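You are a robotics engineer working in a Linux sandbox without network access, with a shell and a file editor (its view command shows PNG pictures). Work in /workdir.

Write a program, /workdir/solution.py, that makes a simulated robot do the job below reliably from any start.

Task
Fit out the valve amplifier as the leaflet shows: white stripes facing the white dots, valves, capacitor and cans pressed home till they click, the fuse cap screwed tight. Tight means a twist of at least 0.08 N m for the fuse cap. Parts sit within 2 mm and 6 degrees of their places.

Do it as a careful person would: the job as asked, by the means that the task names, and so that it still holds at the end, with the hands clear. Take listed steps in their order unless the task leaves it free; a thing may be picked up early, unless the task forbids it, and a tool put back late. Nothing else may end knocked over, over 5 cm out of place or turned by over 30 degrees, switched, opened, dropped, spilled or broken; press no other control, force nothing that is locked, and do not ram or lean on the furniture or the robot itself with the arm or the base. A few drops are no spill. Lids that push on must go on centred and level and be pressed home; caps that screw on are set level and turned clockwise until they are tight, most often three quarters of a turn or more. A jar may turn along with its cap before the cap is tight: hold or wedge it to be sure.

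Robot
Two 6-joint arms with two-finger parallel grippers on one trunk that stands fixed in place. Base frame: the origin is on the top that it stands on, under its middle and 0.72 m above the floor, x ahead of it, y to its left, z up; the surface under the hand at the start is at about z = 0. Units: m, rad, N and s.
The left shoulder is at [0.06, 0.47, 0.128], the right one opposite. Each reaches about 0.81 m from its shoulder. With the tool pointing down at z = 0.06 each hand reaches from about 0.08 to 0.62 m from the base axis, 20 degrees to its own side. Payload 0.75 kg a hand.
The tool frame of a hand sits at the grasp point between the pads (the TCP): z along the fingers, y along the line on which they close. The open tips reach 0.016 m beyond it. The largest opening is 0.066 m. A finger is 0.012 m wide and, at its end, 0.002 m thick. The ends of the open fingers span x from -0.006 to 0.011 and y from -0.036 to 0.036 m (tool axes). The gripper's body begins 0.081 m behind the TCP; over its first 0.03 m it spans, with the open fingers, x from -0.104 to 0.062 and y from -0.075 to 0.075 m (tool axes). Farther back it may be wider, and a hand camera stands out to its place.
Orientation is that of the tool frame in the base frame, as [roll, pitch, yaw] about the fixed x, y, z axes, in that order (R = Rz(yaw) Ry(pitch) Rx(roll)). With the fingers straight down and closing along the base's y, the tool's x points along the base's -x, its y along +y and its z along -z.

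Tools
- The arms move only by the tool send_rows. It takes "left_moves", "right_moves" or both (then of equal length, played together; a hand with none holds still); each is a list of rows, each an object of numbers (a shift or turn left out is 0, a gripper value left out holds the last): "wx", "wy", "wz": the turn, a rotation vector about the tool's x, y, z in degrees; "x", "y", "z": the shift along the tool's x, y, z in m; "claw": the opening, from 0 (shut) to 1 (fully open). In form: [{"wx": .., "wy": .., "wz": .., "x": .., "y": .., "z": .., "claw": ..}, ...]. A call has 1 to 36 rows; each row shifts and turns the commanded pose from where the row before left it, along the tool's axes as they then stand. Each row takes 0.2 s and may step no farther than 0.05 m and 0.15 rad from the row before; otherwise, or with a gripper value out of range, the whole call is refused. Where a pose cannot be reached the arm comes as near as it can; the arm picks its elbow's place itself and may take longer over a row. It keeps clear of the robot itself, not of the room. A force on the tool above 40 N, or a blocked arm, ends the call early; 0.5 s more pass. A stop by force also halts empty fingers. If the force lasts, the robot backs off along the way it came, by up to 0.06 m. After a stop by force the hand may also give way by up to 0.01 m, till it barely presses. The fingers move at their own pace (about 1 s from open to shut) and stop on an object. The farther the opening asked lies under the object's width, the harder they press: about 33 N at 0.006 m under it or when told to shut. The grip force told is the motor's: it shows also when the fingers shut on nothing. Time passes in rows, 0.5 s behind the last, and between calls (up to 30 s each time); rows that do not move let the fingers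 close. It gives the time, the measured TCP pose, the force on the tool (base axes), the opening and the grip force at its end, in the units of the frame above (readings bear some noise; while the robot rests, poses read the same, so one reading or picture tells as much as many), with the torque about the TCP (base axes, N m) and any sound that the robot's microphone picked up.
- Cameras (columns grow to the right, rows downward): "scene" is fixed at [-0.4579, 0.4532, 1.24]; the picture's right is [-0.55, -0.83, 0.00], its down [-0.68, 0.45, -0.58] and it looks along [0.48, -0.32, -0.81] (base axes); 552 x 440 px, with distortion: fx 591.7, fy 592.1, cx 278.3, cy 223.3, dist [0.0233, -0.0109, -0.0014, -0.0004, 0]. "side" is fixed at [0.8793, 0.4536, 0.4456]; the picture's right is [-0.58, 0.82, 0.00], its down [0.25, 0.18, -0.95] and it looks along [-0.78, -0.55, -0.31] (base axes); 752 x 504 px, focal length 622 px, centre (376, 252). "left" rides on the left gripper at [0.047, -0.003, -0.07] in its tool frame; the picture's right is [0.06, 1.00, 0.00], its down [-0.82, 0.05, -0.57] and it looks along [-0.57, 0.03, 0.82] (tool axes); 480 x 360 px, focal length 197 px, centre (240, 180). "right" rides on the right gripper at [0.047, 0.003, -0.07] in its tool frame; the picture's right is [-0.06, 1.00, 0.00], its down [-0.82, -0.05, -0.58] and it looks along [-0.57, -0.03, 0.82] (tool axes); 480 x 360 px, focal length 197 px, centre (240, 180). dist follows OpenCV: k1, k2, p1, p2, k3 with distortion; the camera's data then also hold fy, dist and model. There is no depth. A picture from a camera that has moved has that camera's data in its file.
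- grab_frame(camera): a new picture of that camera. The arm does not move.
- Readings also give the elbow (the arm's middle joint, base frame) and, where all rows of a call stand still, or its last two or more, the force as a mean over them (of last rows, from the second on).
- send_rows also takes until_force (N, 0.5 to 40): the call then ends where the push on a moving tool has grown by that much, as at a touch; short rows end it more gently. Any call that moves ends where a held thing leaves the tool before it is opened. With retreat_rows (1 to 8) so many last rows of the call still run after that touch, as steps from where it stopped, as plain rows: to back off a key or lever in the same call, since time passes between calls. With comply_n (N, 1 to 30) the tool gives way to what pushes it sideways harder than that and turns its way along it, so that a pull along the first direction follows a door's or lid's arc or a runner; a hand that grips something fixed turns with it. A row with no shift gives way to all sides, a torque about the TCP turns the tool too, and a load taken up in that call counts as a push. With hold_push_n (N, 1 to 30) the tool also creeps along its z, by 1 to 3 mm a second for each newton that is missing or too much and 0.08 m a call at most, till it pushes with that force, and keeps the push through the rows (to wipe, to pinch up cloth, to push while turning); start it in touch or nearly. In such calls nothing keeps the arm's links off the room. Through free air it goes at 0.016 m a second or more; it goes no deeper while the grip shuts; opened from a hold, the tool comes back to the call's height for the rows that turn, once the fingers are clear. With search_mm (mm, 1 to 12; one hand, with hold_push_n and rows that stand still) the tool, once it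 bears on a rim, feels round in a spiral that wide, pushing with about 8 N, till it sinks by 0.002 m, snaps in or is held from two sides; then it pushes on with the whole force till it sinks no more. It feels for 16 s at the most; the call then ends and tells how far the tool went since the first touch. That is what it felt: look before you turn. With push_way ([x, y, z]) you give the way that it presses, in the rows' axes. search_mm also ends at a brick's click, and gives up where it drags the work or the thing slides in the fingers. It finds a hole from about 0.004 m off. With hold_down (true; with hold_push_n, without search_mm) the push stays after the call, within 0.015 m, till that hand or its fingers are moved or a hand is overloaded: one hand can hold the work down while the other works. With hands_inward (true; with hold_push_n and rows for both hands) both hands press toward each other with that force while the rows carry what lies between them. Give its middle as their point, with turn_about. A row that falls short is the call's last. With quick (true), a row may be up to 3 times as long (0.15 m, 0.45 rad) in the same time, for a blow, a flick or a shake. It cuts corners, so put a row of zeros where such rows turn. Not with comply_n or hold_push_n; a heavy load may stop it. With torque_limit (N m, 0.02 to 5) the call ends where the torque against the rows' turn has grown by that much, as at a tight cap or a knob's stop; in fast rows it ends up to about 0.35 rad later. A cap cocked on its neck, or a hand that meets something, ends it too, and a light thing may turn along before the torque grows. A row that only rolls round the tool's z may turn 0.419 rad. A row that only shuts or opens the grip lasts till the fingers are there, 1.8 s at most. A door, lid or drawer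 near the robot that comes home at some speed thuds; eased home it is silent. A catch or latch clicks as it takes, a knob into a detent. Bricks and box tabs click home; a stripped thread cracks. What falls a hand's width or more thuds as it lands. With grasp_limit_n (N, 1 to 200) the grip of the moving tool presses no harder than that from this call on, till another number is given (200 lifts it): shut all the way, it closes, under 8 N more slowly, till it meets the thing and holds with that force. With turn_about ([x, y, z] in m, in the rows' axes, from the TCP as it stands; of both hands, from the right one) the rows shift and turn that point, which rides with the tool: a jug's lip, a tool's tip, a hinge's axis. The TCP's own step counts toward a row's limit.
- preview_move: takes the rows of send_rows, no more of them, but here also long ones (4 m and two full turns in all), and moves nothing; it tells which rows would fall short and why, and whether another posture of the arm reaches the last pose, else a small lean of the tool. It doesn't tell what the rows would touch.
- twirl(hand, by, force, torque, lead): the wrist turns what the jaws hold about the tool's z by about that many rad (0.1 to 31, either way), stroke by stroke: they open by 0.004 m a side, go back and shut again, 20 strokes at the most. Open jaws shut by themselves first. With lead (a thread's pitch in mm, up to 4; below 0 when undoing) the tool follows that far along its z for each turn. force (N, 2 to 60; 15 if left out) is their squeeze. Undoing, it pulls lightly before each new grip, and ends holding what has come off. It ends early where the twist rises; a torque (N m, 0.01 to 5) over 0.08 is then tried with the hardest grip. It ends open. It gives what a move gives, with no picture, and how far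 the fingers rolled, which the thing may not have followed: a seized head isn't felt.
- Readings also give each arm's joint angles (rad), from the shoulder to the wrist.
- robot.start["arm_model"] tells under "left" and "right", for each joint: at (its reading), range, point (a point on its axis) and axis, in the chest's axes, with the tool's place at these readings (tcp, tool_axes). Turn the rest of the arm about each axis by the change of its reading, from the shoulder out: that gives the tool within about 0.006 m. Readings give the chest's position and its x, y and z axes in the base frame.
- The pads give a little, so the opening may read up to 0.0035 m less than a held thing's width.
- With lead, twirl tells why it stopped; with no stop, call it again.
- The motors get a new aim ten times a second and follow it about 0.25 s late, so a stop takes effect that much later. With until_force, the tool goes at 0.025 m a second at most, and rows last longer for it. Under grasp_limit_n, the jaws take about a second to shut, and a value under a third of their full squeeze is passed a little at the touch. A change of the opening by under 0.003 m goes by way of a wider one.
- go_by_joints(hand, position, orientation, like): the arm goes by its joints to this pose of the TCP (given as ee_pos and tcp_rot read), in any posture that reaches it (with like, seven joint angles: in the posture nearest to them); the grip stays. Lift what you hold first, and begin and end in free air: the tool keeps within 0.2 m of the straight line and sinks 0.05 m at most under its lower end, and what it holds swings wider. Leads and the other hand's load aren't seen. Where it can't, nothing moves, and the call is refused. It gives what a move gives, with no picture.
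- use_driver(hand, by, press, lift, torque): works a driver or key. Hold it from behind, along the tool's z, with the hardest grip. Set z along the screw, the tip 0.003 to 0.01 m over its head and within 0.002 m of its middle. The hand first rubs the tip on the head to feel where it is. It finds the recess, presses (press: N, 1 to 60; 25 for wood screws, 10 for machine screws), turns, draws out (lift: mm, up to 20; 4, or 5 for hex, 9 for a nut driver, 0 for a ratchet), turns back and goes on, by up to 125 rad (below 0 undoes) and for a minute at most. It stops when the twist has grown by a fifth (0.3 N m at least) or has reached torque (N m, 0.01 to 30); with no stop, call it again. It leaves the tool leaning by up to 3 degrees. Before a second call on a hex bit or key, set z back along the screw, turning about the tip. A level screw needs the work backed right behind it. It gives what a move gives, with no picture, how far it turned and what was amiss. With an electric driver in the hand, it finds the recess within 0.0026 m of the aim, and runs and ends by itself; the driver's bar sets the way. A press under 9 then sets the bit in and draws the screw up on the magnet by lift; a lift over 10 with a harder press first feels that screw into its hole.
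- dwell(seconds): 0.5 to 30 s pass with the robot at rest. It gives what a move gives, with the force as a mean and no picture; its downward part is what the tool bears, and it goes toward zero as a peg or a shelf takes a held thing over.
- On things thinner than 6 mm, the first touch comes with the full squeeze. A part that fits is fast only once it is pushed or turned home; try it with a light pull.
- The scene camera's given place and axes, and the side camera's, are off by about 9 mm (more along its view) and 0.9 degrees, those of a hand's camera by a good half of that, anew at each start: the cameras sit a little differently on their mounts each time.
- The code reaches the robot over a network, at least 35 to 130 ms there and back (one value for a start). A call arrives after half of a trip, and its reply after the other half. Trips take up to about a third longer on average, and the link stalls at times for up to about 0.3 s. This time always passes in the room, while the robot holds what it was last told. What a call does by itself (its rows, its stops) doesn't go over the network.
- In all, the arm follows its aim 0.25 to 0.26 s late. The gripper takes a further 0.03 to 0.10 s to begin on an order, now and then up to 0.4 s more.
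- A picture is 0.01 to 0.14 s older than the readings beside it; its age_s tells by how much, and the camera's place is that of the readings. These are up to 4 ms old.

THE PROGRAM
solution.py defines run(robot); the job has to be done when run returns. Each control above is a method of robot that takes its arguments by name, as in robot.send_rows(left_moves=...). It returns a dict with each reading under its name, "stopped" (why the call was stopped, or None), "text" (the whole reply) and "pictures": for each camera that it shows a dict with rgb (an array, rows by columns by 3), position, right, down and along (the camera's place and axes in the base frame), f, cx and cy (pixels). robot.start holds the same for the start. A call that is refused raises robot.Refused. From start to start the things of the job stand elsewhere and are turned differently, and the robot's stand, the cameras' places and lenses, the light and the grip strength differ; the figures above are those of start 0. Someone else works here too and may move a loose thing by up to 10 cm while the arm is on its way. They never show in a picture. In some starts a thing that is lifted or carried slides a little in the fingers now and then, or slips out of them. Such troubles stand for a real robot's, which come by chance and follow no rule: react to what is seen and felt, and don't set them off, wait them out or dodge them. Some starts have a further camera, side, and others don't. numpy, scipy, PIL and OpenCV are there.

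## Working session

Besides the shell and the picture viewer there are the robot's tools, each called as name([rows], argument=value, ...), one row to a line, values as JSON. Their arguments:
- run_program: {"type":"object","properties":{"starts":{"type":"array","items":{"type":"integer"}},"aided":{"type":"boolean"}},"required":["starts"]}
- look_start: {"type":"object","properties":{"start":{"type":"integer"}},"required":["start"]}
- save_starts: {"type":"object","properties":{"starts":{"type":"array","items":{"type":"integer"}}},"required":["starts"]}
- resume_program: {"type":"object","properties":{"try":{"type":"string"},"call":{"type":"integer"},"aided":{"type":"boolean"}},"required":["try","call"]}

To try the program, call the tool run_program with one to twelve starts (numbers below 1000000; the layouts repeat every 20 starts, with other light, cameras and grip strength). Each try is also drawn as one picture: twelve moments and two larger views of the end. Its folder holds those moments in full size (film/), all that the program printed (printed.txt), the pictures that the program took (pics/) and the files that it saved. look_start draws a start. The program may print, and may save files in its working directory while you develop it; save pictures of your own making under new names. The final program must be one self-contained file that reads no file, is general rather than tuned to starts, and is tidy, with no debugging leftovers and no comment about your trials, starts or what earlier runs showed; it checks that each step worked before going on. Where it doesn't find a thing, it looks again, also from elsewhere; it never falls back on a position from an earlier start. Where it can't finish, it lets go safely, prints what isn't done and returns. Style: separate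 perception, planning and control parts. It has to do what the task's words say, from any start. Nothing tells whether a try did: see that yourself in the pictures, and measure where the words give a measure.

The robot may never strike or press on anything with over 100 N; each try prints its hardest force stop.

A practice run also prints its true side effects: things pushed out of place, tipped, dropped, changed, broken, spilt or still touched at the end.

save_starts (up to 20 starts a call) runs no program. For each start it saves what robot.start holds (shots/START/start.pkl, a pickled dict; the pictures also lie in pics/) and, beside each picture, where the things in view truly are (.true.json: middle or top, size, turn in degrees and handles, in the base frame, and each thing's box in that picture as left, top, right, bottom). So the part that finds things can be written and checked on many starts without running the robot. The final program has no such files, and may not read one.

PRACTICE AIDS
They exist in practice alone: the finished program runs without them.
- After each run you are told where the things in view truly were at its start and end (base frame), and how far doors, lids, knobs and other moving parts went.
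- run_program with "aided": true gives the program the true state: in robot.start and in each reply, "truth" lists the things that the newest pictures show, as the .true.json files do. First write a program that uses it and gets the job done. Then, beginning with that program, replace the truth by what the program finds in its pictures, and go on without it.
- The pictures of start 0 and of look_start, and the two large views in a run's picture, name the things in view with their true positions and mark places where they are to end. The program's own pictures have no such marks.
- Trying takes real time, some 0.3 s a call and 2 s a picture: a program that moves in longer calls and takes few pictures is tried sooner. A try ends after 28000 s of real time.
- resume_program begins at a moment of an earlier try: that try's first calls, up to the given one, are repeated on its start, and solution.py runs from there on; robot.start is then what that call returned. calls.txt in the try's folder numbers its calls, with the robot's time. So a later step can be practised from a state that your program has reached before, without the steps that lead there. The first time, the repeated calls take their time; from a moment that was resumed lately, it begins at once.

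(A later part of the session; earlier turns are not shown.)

```bash
cd /workdir; ls; cat build.sh; cat src/10_geometry.py src/20_shapes.py src/30_picture.py
```

```text
a1.py
a2.py
a3.pkl
a3.py
b0.py
b1.pkl
b1.py
b2.pkl
b2.py
b3.py
build.sh
core.py
edg.py
exp2.py
exp_tail.py
f1.py
f2.pkl
f2.py
f3.pkl
f3.py
geo.py
kin.py
mont.py
pics
plot.py
runs
shots
solution.py
src
start0
v
#!/bin/bash
cd /workdir; cat src/[0-8]*.py > core.py; cat core.py $1 > solution.py
import cv2
import numpy as np
from scipy.spatial.transform import Rotation

MM = 1e-3
DEG = np.pi / 180


# ---------------------------------------------------------------------------
# Geometry: poses are 4x4 matrices, twists are [shift, rotation vector].
# ---------------------------------------------------------------------------

def pose(rot=np.eye(3), pos=(0, 0, 0)):
    m = np.eye(4)
    m[:3, :3], m[:3, 3] = rot, pos
    return m


def shift(x=0.0, y=0.0, z=0.0):
    return pose(pos=(x, y, z))


def turn(x=0.0, y=0.0, z=0.0):
    return pose(cv2.Rodrigues(np.array([x, y, z], float))[0])


def flat(x, y, yaw):
    return shift(x, y) @ turn(z=yaw)


def inverse(m):
    return pose(m[:3, :3].T, -m[:3, :3].T @ m[:3, 3])


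def from_twist(v):
    return shift(*v[:3]) @ turn(*v[3:])


def to_twist(m):
    return np.r_[m[:3, 3], Rotation.from_matrix(m[:3, :3]).as_rotvec()]


def apply(m, points):
    return np.asarray(points, float) @ m[:3, :3].T + m[:3, 3]


def adjoint(m):
    """Maps a small twist given in the frame m to the frame that m is given in."""
    rot = m[:3, :3]
    return np.block([[rot, np.cross(m[:3, 3], rot.T).T], [np.zeros((3, 3)), rot]])


def from_axes(axes, pos):
    u, _, vt = np.linalg.svd(np.array(axes, float).T)
    return pose(u @ vt, pos)


def heading(m):
    return np.arctan2(m[1, 0], m[0, 0])


def wrap(angle):
    return (angle + np.pi) % (2 * np.pi) - np.pi


def norm(v, axis=-1):
    return np.linalg.norm(v, axis=axis)


def spread(shifts, turns):
    """Covariance of a twist from its standard deviations."""
    return np.diag(np.r_[np.broadcast_to(shifts, 3), np.broadcast_to(turns, 3)] ** 2)


# ---------------------------------------------------------------------------
# Shapes: the edges that a thing shows and the solids with which it hides others.
# ---------------------------------------------------------------------------

class Shape:
    """Edge and solid model of a rigid thing; all sizes are given in millimetres."""

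    def __init__(self):
        self.points, self.tangents = np.zeros((0, 3)), np.zeros((0, 3))
        self.walls, self.tubes, self.boxes = [], [], []

    def _add(self, points, tangents):
        self.points = np.vstack([self.points, points * MM])
        self.tangents = np.vstack([self.tangents, tangents])
        return self

    def line(self, a, b, step=5.0):
        a, b = np.array(a, float), np.array(b, float)
        n = int(np.ceil(norm(b - a) / step))
        t = (np.arange(n)[:, None] + 0.5) / n
        return self._add(a + t * (b - a), np.tile((b - a) / norm(b - a), (n, 1)))

    def circle(self, z, r, at=(0, 0)):
        n = int(10 + 1.5 * r)
        a = (np.arange(n) + 0.5) * 2 * np.pi / n
        c, s = np.cos(a), np.sin(a)
        return self._add(np.c_[at[0] + r * c, at[1] + r * s, np.full(n, z)], np.c_[-s, c, 0 * a])

    def rectangle(self, z, half_x, half_y):
        corners = [(-half_x, -half_y, z), (half_x, -half_y, z), (half_x, half_y, z), (-half_x, half_y, z)]
        for a, b in zip(corners, corners[1:] + corners[:1]):
            self.line(a, b)
        return self

    def wall(self, profile, at=(0, 0), step=2.5):
        """A turned surface, [(z, radius), ...]; its outline depends on where it is seen from."""
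        for (z0, r0), (z1, r1) in zip(profile, profile[1:]):
            n = int(np.ceil(np.hypot(z1 - z0, r1 - r0) / step))
            for t in (np.arange(n) + 0.5) / n:
                self.walls.append((at[0] * MM, at[1] * MM, (z0 + t * (z1 - z0)) * MM, (r0 + t * (r1 - r0)) * MM,
                                   (r1 - r0) / (z1 - z0)))
        return self

    def solid(self, z0, z1, outer, inner=0.0, at=(0, 0)):
        self.tubes.append(np.array([*at, z0, z1, outer, inner]) * MM)
        return self

    def box(self, low, high):
        self.boxes.append(np.array([low, high]) * MM)
        return self

    def tube(self, z0, z1, outer, inner=0.0, at=(0, 0)):
        for r in (outer, inner) if inner else (outer,):
            self.circle(z0, r, at).circle(z1, r, at)
        return self.wall([(z0, outer), (z1, outer)], at, 4.0).solid(z0, z1, outer, inner, at)

    def outline(self, eye):
        """Points and tangents of the edges that face a viewer at eye."""
        points, tangents = [self.points], [self.tangents]
        if self.walls:
            x, y, z, r, slope = np.array(self.walls).T
            reach = (r + slope * (eye[2] - z)) / np.hypot(eye[0] - x, eye[1] - y)
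            for side in (-1, 1):
                a = np.arctan2(eye[1] - y, eye[0] - x) + side * np.arccos(np.clip(reach, -1, 1))
                c, s, seen = np.cos(a), np.sin(a), abs(reach) < 0.98
                points.append(np.c_[x + r * c, y + r * s, z][seen])
                tangents.append(np.c_[slope * c, slope * s, np.ones(len(z))][seen])
        points, tangents = np.vstack(points), np.vstack(tangents)
        seen = ~self.hides(points, eye)
        return points[seen], tangents[seen]

    def hides(self, points, eye, margin=-0.05 * MM):
        """Which of the points lie behind this shape's solids, grown by margin."""
        ray = eye - points
        ray[abs(ray) < 1e-9] = 1e-9
        hidden = np.zeros(len(points), bool)
        for x, y, z0, z1, outer, inner in self.tubes:
            t = np.sort(np.clip((np.array([z0 - margin, z1 + margin])[:, None] - points[:, 2]) / ray[:, 2], 0, 1), 0)
            a, b = points[:, :2] - (x, y) + t[:, :, None] * ray[:, :2]
            along = np.clip(-(a * (b - a)).sum(1) / (((b - a) ** 2).sum(1) + 1e-14), 0, 1)
            hidden |= ((t[1] > t[0]) & (norm(a + along[:, None] * (b - a)) < outer + margin)
                       & (np.maximum(norm(a), norm(b)) > inner - margin))
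        for low, high in self.boxes:
            t = np.sort([(low - margin - points) / ray, (high + margin - points) / ray], 0)
            hidden |= np.minimum(t[1].min(1), 1) > np.maximum(t[0].max(1), 0)
        return hidden


# ---------------------------------------------------------------------------
# Perception: fitting edge models to pictures.
# ---------------------------------------------------------------------------

class Picture:
    """A camera picture with its lens and its edges."""

    BINS = 8

    def __init__(self, data):
        self.rgb = np.asarray(data["rgb"])
        self.height, self.width = self.rgb.shape[:2]
        self.focal = np.array([data["f"], data.get("fy", data["f"])])
        self.centre = np.array([data["cx"], data["cy"]]) - 0.5
        self.dist = data.get("dist")
        self.given_pose = from_axes([data["right"], data["down"], data["along"]], data["position"])
        self.smooth = cv2.GaussianBlur(self.rgb.astype(np.float32), (0, 0), 0.7)
        self.blocked = np.zeros((self.height, self.width), bool)
        self.distances = self._edge_distances()

    def _edge_distances(self):
        """For each direction of edge, the distance from every pixel to the nearest such edge."""
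        soft = cv2.GaussianBlur(self.smooth, (0, 0), 0.6)
        gain = 250 / (soft.mean(2, keepdims=True) + 15)
        dx, dy = (cv2.Sobel(soft, cv2.CV_32F, i, 1 - i) * gain for i in (1, 0))
        best = (dx ** 2 + dy ** 2).argmax(2)[..., None]
        dx, dy = (np.take_along_axis(d, best, 2)[..., 0] for d in (dx, dy))
        edges = cv2.Canny(dx.astype(np.int16), dy.astype(np.int16), 50, 90, L2gradient=True) > 0
        direction = np.arctan2(dy, dx) * self.BINS / np.pi
        maps = []
        for k in range(self.BINS):
            near = abs((direction - k + self.BINS / 2) % self.BINS - self.BINS / 2) < 1
            maps.append(cv2.distanceTransform((~(edges & near)).astype(np.uint8), cv2.DIST_L2, 3))
        return np.array(maps)

    def project(self, points):
        p = points[..., :2] / np.maximum(points[..., 2:], 1e-3)
        if self.dist is not None:
            k1, k2, p1, p2, k3 = self.dist
            x, y, r2 = p[..., 0], p[..., 1], np.minimum((p ** 2).sum(-1), 1.5)
            g = 1 + r2 * (k1 + r2 * (k2 + r2 * k3))
            p = np.stack([x * g + 2 * p1 * x * y + p2 * (r2 + 2 * x * x),
                          y * g + 2 * p2 * x * y + p1 * (r2 + 2 * y * y)], -1)
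        return p * self.focal + self.centre

    def index(self, pixels):
        return (np.clip(np.rint(pixels[..., 1]), 0, self.height - 1).astype(int),
                np.clip(np.rint(pixels[..., 0]), 0, self.width - 1).astype(int))

    def shows(self, pixels):
        inside = ((pixels > 3) & (pixels < (self.width - 4, self.height - 4))).all(-1)
        return inside & ~self.blocked[self.index(pixels)]

    def colours(self, pixels):
        pixels = pixels.astype(np.float32)
        return cv2.remap(self.smooth, pixels[..., 0], pixels[..., 1], cv2.INTER_LINEAR,
                         borderMode=cv2.BORDER_REPLICATE)

    def normals(self, points, tangents):
        along = self.project(points + 1e-4 * tangents) - self.project(points)
        return along[..., ::-1] * (1, -1) / (norm(along)[..., None] + 1e-12)

    def closeness(self, pixels, normals, reach):
        """From 1 on an edge of the same direction down to 0 at reach pixels from one."""
        k = np.rint(np.arctan2(normals[..., 1], normals[..., 0]) * self.BINS / np.pi).astype(int) % self.BINS
        return np.maximum(1 - self.distances[(k, *self.index(pixels))] / reach, 0)

    def find_edges(self, pixels, normals, reach):
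        """Offset along each normal to the likeliest edge, and that edge's weight (0: none)."""
        steps = np.arange(-reach - 1, reach + 1.01, 0.5)
        line = pixels[:, None] + steps[:, None] * normals[:, None]
        side = (normals[:, ::-1] * (-1, 1))[:, None]
        profile = sum(self.colours(line + k * side) for k in (-1, 0, 1)) / 3
        slope = norm(profile[:, 2:] - profile[:, :-2])
        before, middle, after = slope[:, :-2], slope[:, 1:-1], slope[:, 2:]
        contrast = np.minimum(middle / (profile[:, 2:-2].mean(2) + 15), 0.25)
        steps = steps[2:-2]
        merit = ((middle >= before) & (middle > after)) * contrast * np.exp(-(steps / reach) ** 2)
        pick = np.arange(len(pixels)), merit.argmax(1)
        bend = np.minimum(before[pick] - 2 * middle[pick] + after[pick], -1e-6)
        offset = steps[pick[1]] + np.clip(0.25 * (before[pick] - after[pick]) / bend, -0.5, 0.5)
        return offset, (merit[pick] > 0) * (contrast[pick] > 0.05) * np.minimum(contrast[pick] / 0.2, 1)


class Fit:
    """Pose of a thing in a camera's frame, with what the picture alone says about its twist."""

    def __init__(self, where, information, support, count):
        self.pose, self.information, self.support, self.count = where, information, support, count


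class Fitter:
    """Fits a pose to views: pairs of a picture and a function that gives the edges to be seen at a pose.

    The pose is that of the thing in the camera's frame; twists are in the thing's own frame.
    """

    EDGE_NOISE = 1.0  # pixels; generous, as the errors of neighbouring points go together

    def __init__(self, views, guess, covariance):
        self.views, self.guess = views, guess
        values, vectors = np.linalg.eigh(covariance)
        self.basis = vectors * np.sqrt(np.maximum(values, 1e-14))

    def _pose(self, state):
        return self.guess @ from_twist(self.basis @ state)

    def _edges(self, state):
        """For each view: the picture, pixels, normals and the pixels' derivatives by the twist."""
        where = self._pose(state)
        for picture, edges in self.views:
            points, tangents = edges(where)
            seen = apply(where, points)
            keep = (seen[:, 2] > 10 * MM) & picture.shows(picture.project(seen))
            if keep.any():
                points, seen = points[keep], seen[keep]
                pixels = picture.project(seen)
                moves = [np.tile(e, (len(points), 1)) for e in np.eye(3)] + [np.cross(e, points) for e in np.eye(3)]
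                slopes = np.stack([picture.project(seen + 1e-5 * m @ where[:3, :3].T) - pixels for m in moves], -1)
                yield picture, pixels, picture.normals(seen, tangents[keep] @ where[:3, :3].T), slopes / 1e-5

    def _search(self, keep):
        """A few distinct starting states, from a random search that narrows down."""
        views = [(picture, pixels[::n], normals[::n], slopes[::n] @ self.basis)
                 for picture, pixels, normals, slopes in self._edges(np.zeros(6))
                 for n in [1 + len(pixels) // 250]]
        if not views:
            return []
        slopes = np.concatenate([v[3] for v in views])
        gains, axes = np.linalg.eigh(np.einsum("nij,nik->jk", slopes, slopes) / len(slopes))
        gains = np.sqrt(np.maximum(gains, 1e-9))  # pixels moved by one standard deviation
        rng = np.random.default_rng(0)
        states = np.vstack([np.zeros(6), rng.normal(0, 1.3, (2500, 6)) * np.minimum(gains / 3, 1)])
        for reach in (10, 6, 4, 2.5):
            merit = sum(picture.closeness(pixels + (states @ (moves @ axes).reshape(-1, 6).T).reshape(len(states), -1, 2),
                                          normals, reach).sum(1) for picture, pixels, normals, moves in views)
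            states = states[np.argsort(0.003 * (states ** 2).sum(1) - merit / len(slopes))]
            best = []
            while len(states) and len(best) < 12:
                best.append(states[0])
                states = states[norm((states - states[0]) * gains) > 0.5 * reach]
            jitter = rng.normal(0, 1, (len(best), 100, 6)) * np.minimum(0.2 * reach / gains, 0.7)
            states = np.vstack([best, (np.array(best)[:, None] + jitter).reshape(-1, 6)])
        return [axes @ s for s in best[:keep]]

    def _refine(self, state):
        for reach in (3, 3, 2, 2, 1.5, 1.5):
            information, pull, found, count = np.zeros((6, 6)), np.zeros(6), 0.0, 0
            for picture, pixels, normals, slopes in self._edges(state):
                offset, weight = picture.find_edges(pixels, normals, reach)
                found += ((weight > 0) * np.exp(-(offset / 0.9) ** 2)).sum()
                count += len(pixels)
                weight = weight / (1 + (offset / (0.33 * reach)) ** 2) / self.EDGE_NOISE ** 2
                rows = np.einsum("ni,nij->nj", normals, slopes)
                information += rows.T @ (rows * weight[:, None])
                pull += rows.T @ (weight * offset)
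            state = state + np.linalg.solve(self.basis.T @ information @ self.basis + np.eye(6),
                                            self.basis.T @ pull - state)
        return Fit(self._pose(state), information, found / max(count, 1), count), state

    def fit(self, starts=3):
        results = [self._refine(s) for s in [np.zeros(6)] + (self._search(starts) if starts else [])]
        return max(results, key=lambda r: r[0].support - 0.003 * r[1] @ r[1])[0]
```

```bash
cd /workdir; cat geo.py kin.py f3.py b2.py exp2.py; ls runs shots/0 shots/0/pics
```

```text
import numpy as np, cv2, pickle, json
from scipy.spatial.transform import Rotation as Rot
def T(R=np.eye(3),p=(0,0,0)):
    M=np.eye(4); M[:3,:3]=R; M[:3,3]=p; return M
def inv(M):
    return T(M[:3,:3].T,-M[:3,:3].T@M[:3,3])
def ortho(R):
    u,_,v=np.linalg.svd(R); return u@v
def camT(p): return T(ortho(np.array([p['right'],p['down'],p['along']]).T),p['position'])
def toolT(r,h): return T(Rot.from_euler('xyz',r[h+'_tcp_rot']).as_matrix(),r[h+'_ee_pos'])
def expm(v): return T(Rot.from_rotvec(v[3:]).as_matrix(),v[:3])
def logm(M): return np.r_[M[:3,3],Rot.from_matrix(M[:3,:3]).as_rotvec()]
def app(M,P): return np.asarray(P)@M[:3,:3].T+M[:3,3]
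def show(M): 
    v=logm(M); return 'mm %s deg %s'%(np.round(v[:3]*1e3,1),np.round(np.degrees(v[3:]),2))
def proj(p,C,P):
    q=app(inv(C),P); return np.c_[q[:,0]/q[:,2]*p['f']+p['cx'],q[:,1]/q[:,2]*p['f']+p['cy']]
from geo import *
J6=[0,1,3,4,5,6]
class Chain:
    def __init__(s,start,h):
        m=start['arm_model'][h]; o=np.array(start['chest position'])
        s.q0=np.array(m['at'])[J6]; s.pt=np.array(m['point'])[J6]+o; s.ax=np.array(m['axis'])[J6]; s.ax/=np.linalg.norm(s.ax,axis=1)[:,None]
        s.M=T(ortho(np.array(m['tool_axes']).T),np.array(m['tcp'])+o)
    def fk(s,q,jac=False):
        G=np.eye(4); ax=[];pt=[]
        for a,p,d in zip(s.ax,s.pt,q-s.q0):
            ax.append(G[:3,:3]@a); pt.append(app(G,p)); R=cv2.Rodrigues(a*d)[0]; G=G@T(R,p-R@p)
        X=G@s.M
        if not jac: return X
        ax=np.array(ax); return X,np.vstack([np.cross(ax,X[:3,3]-np.array(pt)).T,ax.T])
    def ik(s,X,q):
        q=np.array(q,float)
        for _ in range(20):
            Y,J=s.fk(q,True); e=np.r_[X[:3,3]-Y[:3,3],Rot.from_matrix(X[:3,:3]@Y[:3,:3].T).as_rotvec()]
            d=np.linalg.solve(J.T@J+1e-8*np.eye(6),J.T@e); q+=d*min(1,0.5/(abs(d).max()+1e-12))
            if abs(e).max()<1e-7: break
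        return q
import core as K, edg, mont, pickle, numpy as np, time
from edg import *
from scipy.optimize import least_squares
src=open('f2.py').read(); exec(src[src.index('def fingers'):src.index('cams=[]')].replace('-.04','-.035').replace('-.02)','-.012)'))
sh=dict(ax=.0072,ay=0,az=.0174,bx=-.0022,by=0,bz=.0158,fx=-.017,fy=.004,ox=.0146,oy=.013)
cams=pickle.load(open('f2.pkl','rb'))
names=list(sh); m=np.array(list(sh.values()))
for c in cams:
    views=[]
    for p,w in c['pics']:
        q=dict(p); q['rgb']=np.maximum(p['rgb'],int(0.4*np.median(p['rgb'][20:120])))
        views.append((K.Picture(q),(lambda m:lambda where:(m.P,m.T))(fingers(sh,w))))
    A=K.adjoint(c['nom']); f=K.Fitter(views,inv(c['nom']),A@K.spread(4e-3,0.5*K.DEG)@A.T).fit(); c['C']=inv(f.pose); c['s']=f.support
cams=[c for c in cams if c['name']!=(2,'left')]
for R in (4,3,3,2,2,2,1.5,1.5,1.5):
    nf=len(m); N=nf+6*len(cams); A=np.zeros((N,N)); b=np.zeros(N); rr=[]
    for k,c in enumerate(cams):
        idx=np.r_[np.arange(nf),nf+6*k+np.arange(6)]; c['r']=[]
        for p,wd in c['pics']:
            md=fingers(dict(zip(names,m)),wd); C=c['C']; u,n=normals(p,C,md); off,ok,w=find(p,u,n,R); J=np.zeros((len(u),nf+6))
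            for i in range(nf):
                mm=m.copy(); mm[i]+=1e-5; J[:,i]=((project(p,C,fingers(dict(zip(names,mm)),wd).P)-u)*n).sum(1)/1e-5
            for a in range(6):
                e=np.zeros(6); e[a]=1e-5; J[:,nf+a]=((project(p,C@expm(e),md.P)-u)*n).sum(1)/1e-5
            w=w*ok/(1+(off/(0.3*R))**2)*np.where(md.tag=='tip',3,1); A[np.ix_(idx,idx)]+=J.T@(J*w[:,None]); b[idx]+=J.T@(w*off); c['r']+=list(off[ok])
        W=np.r_[[1/4e-3**2]*3,[1/0.006**2]*3]; d=logm(inv(c['nom'])@c['C']); A[idx[nf:],idx[nf:]]+=W; b[idx[nf:]]-=W*d
    A[:nf,:nf]+=np.eye(nf)*1e4; x=np.linalg.solve(A,b); m+=x[:nf]
    for k,c in enumerate(cams): c['C']=c['C']@expm(x[nf+6*k:nf+6*k+6])
sd=np.sqrt(np.diag(np.linalg.inv(A)))
print(' '.join('%s=%.2f(%.2f)'%(n,a*1e3,s*1e3) for n,a,s in zip(names,m,sd)))
D=np.array([logm(T(c['C'][:3,:3]@c['nom'][:3,:3].T,c['C'][:3,3]-c['nom'][:3,3])) for c in cams])*np.r_[[1e3]*3,[57.3]*3]
print(np.round(D.mean(0),2),np.round(D.std(0),2)); print([(c['name'],round(np.median(np.abs(c['r'])),2)) for c in cams][:12]); print(np.round(D[:4],1))
pickle.dump(cams,open('f3.pkl','wb'))
import core as K, mont, sys, glob
from edg import *
FS=dict(a=(8.98,.25,16.04),b=(-.84,-.1,15.18),f=(-19.09,4.96,-35),o=(14.43,13.54,-12))
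mounts={c['name']:c['C'] for c in pickle.load(open('f3.pkl','rb'))}
def fmask(p,mount,w):
    mask=np.zeros((360,480),np.uint8)
    for sg in (1,-1):
        P={k:(np.array(v)*1e-3+[0,w/2,0])*[1,sg,1] for k,v in FS.items()}; U={k:project(p,mount,[v])[0] for k,v in P.items()}
        cv2.fillPoly(mask,[np.array([U['a'],U['b'],U['b']+8*(U['f']-U['b']),U['a']+12*(U['o']-U['a'])]).astype(np.int32)],1)
    return cv2.dilate(mask,np.ones((7,7)))>0
def frames(truth):
    o={}
    for t in truth:
        for k,n in (('C','chassis'),('L','large valve'),('S','small valve')):
            if n in t['name']: o[k]=K.flat(t['centre'][0],t['centre'][1],np.radians(t['yaw']))
    return o
def allviews():
    V=[]; s=pickle.load(open('shots/0/start.pkl','rb')); F=frames(json.load(open('shots/0/pics/000_scene.true.json'))['things'])
    for h,r,g in pickle.load(open('runs/003_start0/log.pkl','rb')): V.append(dict(n=0,h=h,r=r,p=g['pictures'][h],F=F,s=s))
    for n in (1,6,12):
        s,L=pickle.load(open(f'runs/005_start{n}/log.pkl','rb')); F=frames(s['truth'])
        for l in L:
            if l['g'] is not None: V.append(dict(n=n,h=l['h'],r=l['r'],p=l['g'],F=F,s=s))
    for v in V:
        v['mount']=mounts[v['n'],v['h']]; v['tool']=toolT(v['r'],v['h']); v['mask']=fmask(v['p'],v['mount'],v['r'][v['h']+'_gripper_width'])
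    return V
mm=lambda **k:{a:b*1e-3 for a,b in k.items()}
SH={'C':mm(H=50,bx=-56,bp=56,by=40.5,bh=12,bro=17.8,bri=11.4,dy=16.5,dr=4.1,wx=0,wp=56,wy=-38,wh=10,wro=12.5,wri=7.5,cx=-64,cy=-38,ch=12.5,cro=21.3,cri=19,fx=-126,fy=-38,fh=21,fro=7.5,fri=4.5,fh0=10.5,fr0=12,ex=158.5,ey=79),
'L':mm(H=8,ex=85,ey=105,u=40,v=68,hr=16.5,hh=20,br=16.5,bh=42,cr=17.5,ch=67,cr2=14,cb0=55,cb1=58,kr=12.2,kh=35,tr=8.5,tri=4.5,th=23,fr=3.15,fh=41,dz=87,dr=15.5,rdz=96,rdr=13),
'S':mm(H=8,ex=75,ey=105,u=34,v=66,hr=12,hh=17,cr=14,ch=72,ci=6,sr=15.5,sh=18,dz=53,dr=10.2,dz2=59)}
def chassis(s,eye):
    m=M(eye); H=s['H']
    for i in range(3):
        m.tube(s['bx']+i*s['bp'],s['by'],H,H+s['bh'],s['bro'],s['bri'],tag='b'); m.circle(s['bx']+i*s['bp'],s['dy'],H,s['dr'],16,'d')
        m.tube(s['wx']+i*s['wp'],s['wy'],H,H+s['wh'],s['wro'],s['wri'],tag='w')
    m.tube(s['cx'],s['cy'],H,H+s['ch'],s['cro'],s['cri'],48,tag='c')
    m.tube(s['fx'],s['fy'],H,H+s['fh0'],s['fr0'],tag='f'); m.tube(s['fx'],s['fy'],H+s['fh0'],H+s['fh'],s['fro'],s['fri'],20,tag='n',foot=False)
    rect(m,s,H); m.boxes+=[((-.157,0,H),(-.092,.078,.116)),((.092,0,H),(.157,.078,.11)),((-.158,-.078,0),(.158,.078,H-.002))]
    return m.done()
def rect(m,s,H):
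    c=np.array([[-1,-1],[1,-1],[1,1],[-1,1]])*[s['ex'],s['ey']]
    for i in range(4): m.line([*c[i],H],[*c[(i+1)%4],H],40,'e')
def large(s,eye):
    m=M(eye); H=s['H']; u,v=s['u'],s['v']; rect(m,s,H)
    for x,y,k in ((-u,v,'r'),(u,v,''),(-u,0,'')):
        m.circle(x,y,H,s['hr']); m.tubes.append((x,y,H,s['hh'],s['hr'],0)); m.tube(x,y,s['hh'],s['bh'],s['br']); m.wall(x,y,H,s['bh'],s['br'],8)
        m.circle(x,y,s[k+'dz'],s[k+'dr']); m.tubes+=[(x,y,s['bh'],s[k+'dz'],.010,0),(x,y,s[k+'dz'],s[k+'dz']+.008,s[k+'dr'],0)]
    m.tube(u,0,H,s['ch'],s['cr']); m.wall(u,0,H,s['ch'],s['cr'],16); m.circle(u,0,s['cb0'],s['cr']); m.circle(u,0,s['cb1'],s['cr']); m.circle(u,0,s['ch'],s['cr2'])
    m.tube(-u,-v,H,s['kh'],s['kr']); m.wall(-u,-v,H,s['kh'],s['kr'],8)
    m.tube(u,-v,H,s['th'],s['tr'],s['tri'],20,foot=False); m.circle(u,-v,H,s['tr'],20); m.wall(u,-v,H,s['th'],s['tr'],4); m.tube(u,-v,H,s['fh'],s['fr'],0,12,foot=False); m.wall(u,-v,s['th'],s['fh'],s['fr'],6)
    return m.done()
def small(s,eye):
    m=M(eye); H=s['H']; u=s['u']; rect(m,s,H)
    for y in (-s['v'],0,s['v']):
        m.tube(-u,y,H,s['hh'],s['hr']); m.tube(-u,y,s['dz'],s['dz2'],s['dr']); m.wall(-u,y,s['dz'],s['dz2'],s['dr'],3); m.tubes.append((-u,y,H,s['dz'],.008,0))
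        m.tube(u,y,s['sh'],s['ch'],s['cr'],s['ci'],foot=False); m.wall(u,y,s['sh']+.004,s['ch'],s['cr'],14); m.circle(u,y,H,s['sr']); m.wall(u,y,H,s['sh'],s['sr'],3); m.tubes.append((u,y,H,s['sh'],s['sr'],0))
    return m.done()
MOD=dict(C=chassis,L=large,S=small)
def acquire(v,k):
    pic=K.Picture(v['p']); pic.blocked=v['mask']; C=inv(v['F'][k])@v['tool']@v['mount']
    def edges(where):
        m=MOD[k](SH[k],inv(where)[:3,3]); ok=m.visible(); return m.P[ok],m.T[ok]
    A=K.adjoint(inv(v['F'][k])@v['tool']@K.shift(z=-.1)); f=K.Fitter([(pic,edges)],inv(C),A@K.spread(6e-3,2*K.DEG)@A.T).fit()
    return f
if __name__=='__main__':
    V=allviews()
    for v in V:
        v['fit']={}
        for k in 'CLS':
            c=project(v['p'],v['tool']@v['mount'],[v['F'][k][:3,3]+[0,0,.03]])[0]
            if 90<c[0]<390 and 20<c[1]<260: v['fit'][k]=acquire(v,k)
    print(' '.join('%s%s:%.2f/%d'%(v['n'],k,f.support,f.count) for v in V[:60] for k,f in v['fit'].items()))
    for v in V: v['p'].pop('_f',None)
    pickle.dump(V,open('b2.pkl','wb'))
LOG=[]
def pose(p,yaw=0,pitch=0,roll=0):
    return T((Rot.from_euler('z',yaw,degrees=True)*Rot.from_euler('y',-pitch,degrees=True)*Rot.from_euler('x',roll,degrees=True)*Rot.from_euler('xyz',[np.pi,0,np.pi])).as_matrix(),p)
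def run(robot):
    rng=np.random.default_rng(0)
    ch=[t for t in robot.start['truth'] if 'chassis' in t['name']][0]['centre']
    robot.go_by_joints(hand='right',position=[0.25,-0.3,0.25],orientation=[np.pi,0,np.pi])
    for h,sg in (('left',1),('right',-1)):
        c=Chain(robot.start,h)
        def step(X,pic,tag):
            nonlocal cmd,r
            d=logm(inv(cmd)@X); n=int(np.ceil(max(np.linalg.norm(d[:3])/0.03,np.linalg.norm(d[3:])/0.12,1e-3))); rows=[]; A=cmd
            for i in range(1,n+1):
                B=cmd@expm(d*i/n); e=logm(inv(A)@B); A=B
                rows.append(dict(zip(('x','y','z','wx','wy','wz'),np.r_[e[:3],np.degrees(e[3:])].tolist())))
            r=robot.send_rows(**{h+'_moves':rows+[{}]*3}); cmd=X
            LOG.append(dict(h=h,r=r,cmd=X,g=robot.grab_frame(camera=h)['pictures'][h] if pic else None,tag=tag))
            if r['stopped']: print(r['stopped'])
        cmd=pose([ch[0],ch[1]+sg*0.1,0.2])
        r=robot.go_by_joints(hand=h,position=cmd[:3,3].tolist(),orientation=Rot.from_matrix(cmd[:3,:3]).as_euler('xyz').tolist())
        q0=c.ik(cmd,np.array(r[h+'_joint angles'])[J6])
        amp=np.array([12,30,20,12,12,12])*1e-3
        if h=='left':
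            for k in range(60):
                step(c.fk(q0+amp*2/np.pi*np.arcsin(np.sin(k*2*np.pi/40))),False,'near')
            for k in range(8): step(cmd,False,'near')
        else:
            for k in range(12):
                step(c.fk(q0+amp*1.5*rng.choice([-1,1],6)),False,'near')
                step(c.fk(q0),False,'near')
                step(cmd,False,'near')
                step(cmd,False,'near')
        step(pose([0.25,sg*0.3,0.25]),False,'far')
    pickle.dump((robot.start,LOG),open('log.pkl','wb'))
runs:
002_start0
003_start0
004_start1
005_start1
005_start12
005_start6
006_start1

shots/0:
pics
start.pkl

shots/0/pics:
000_left.json
000_left.png
000_left.true.json
000_right.json
000_right.png
000_right.true.json
000_scene.json
000_scene.png
000_scene.true.json
000_side.json
000_side.png
000_side.true.json
```

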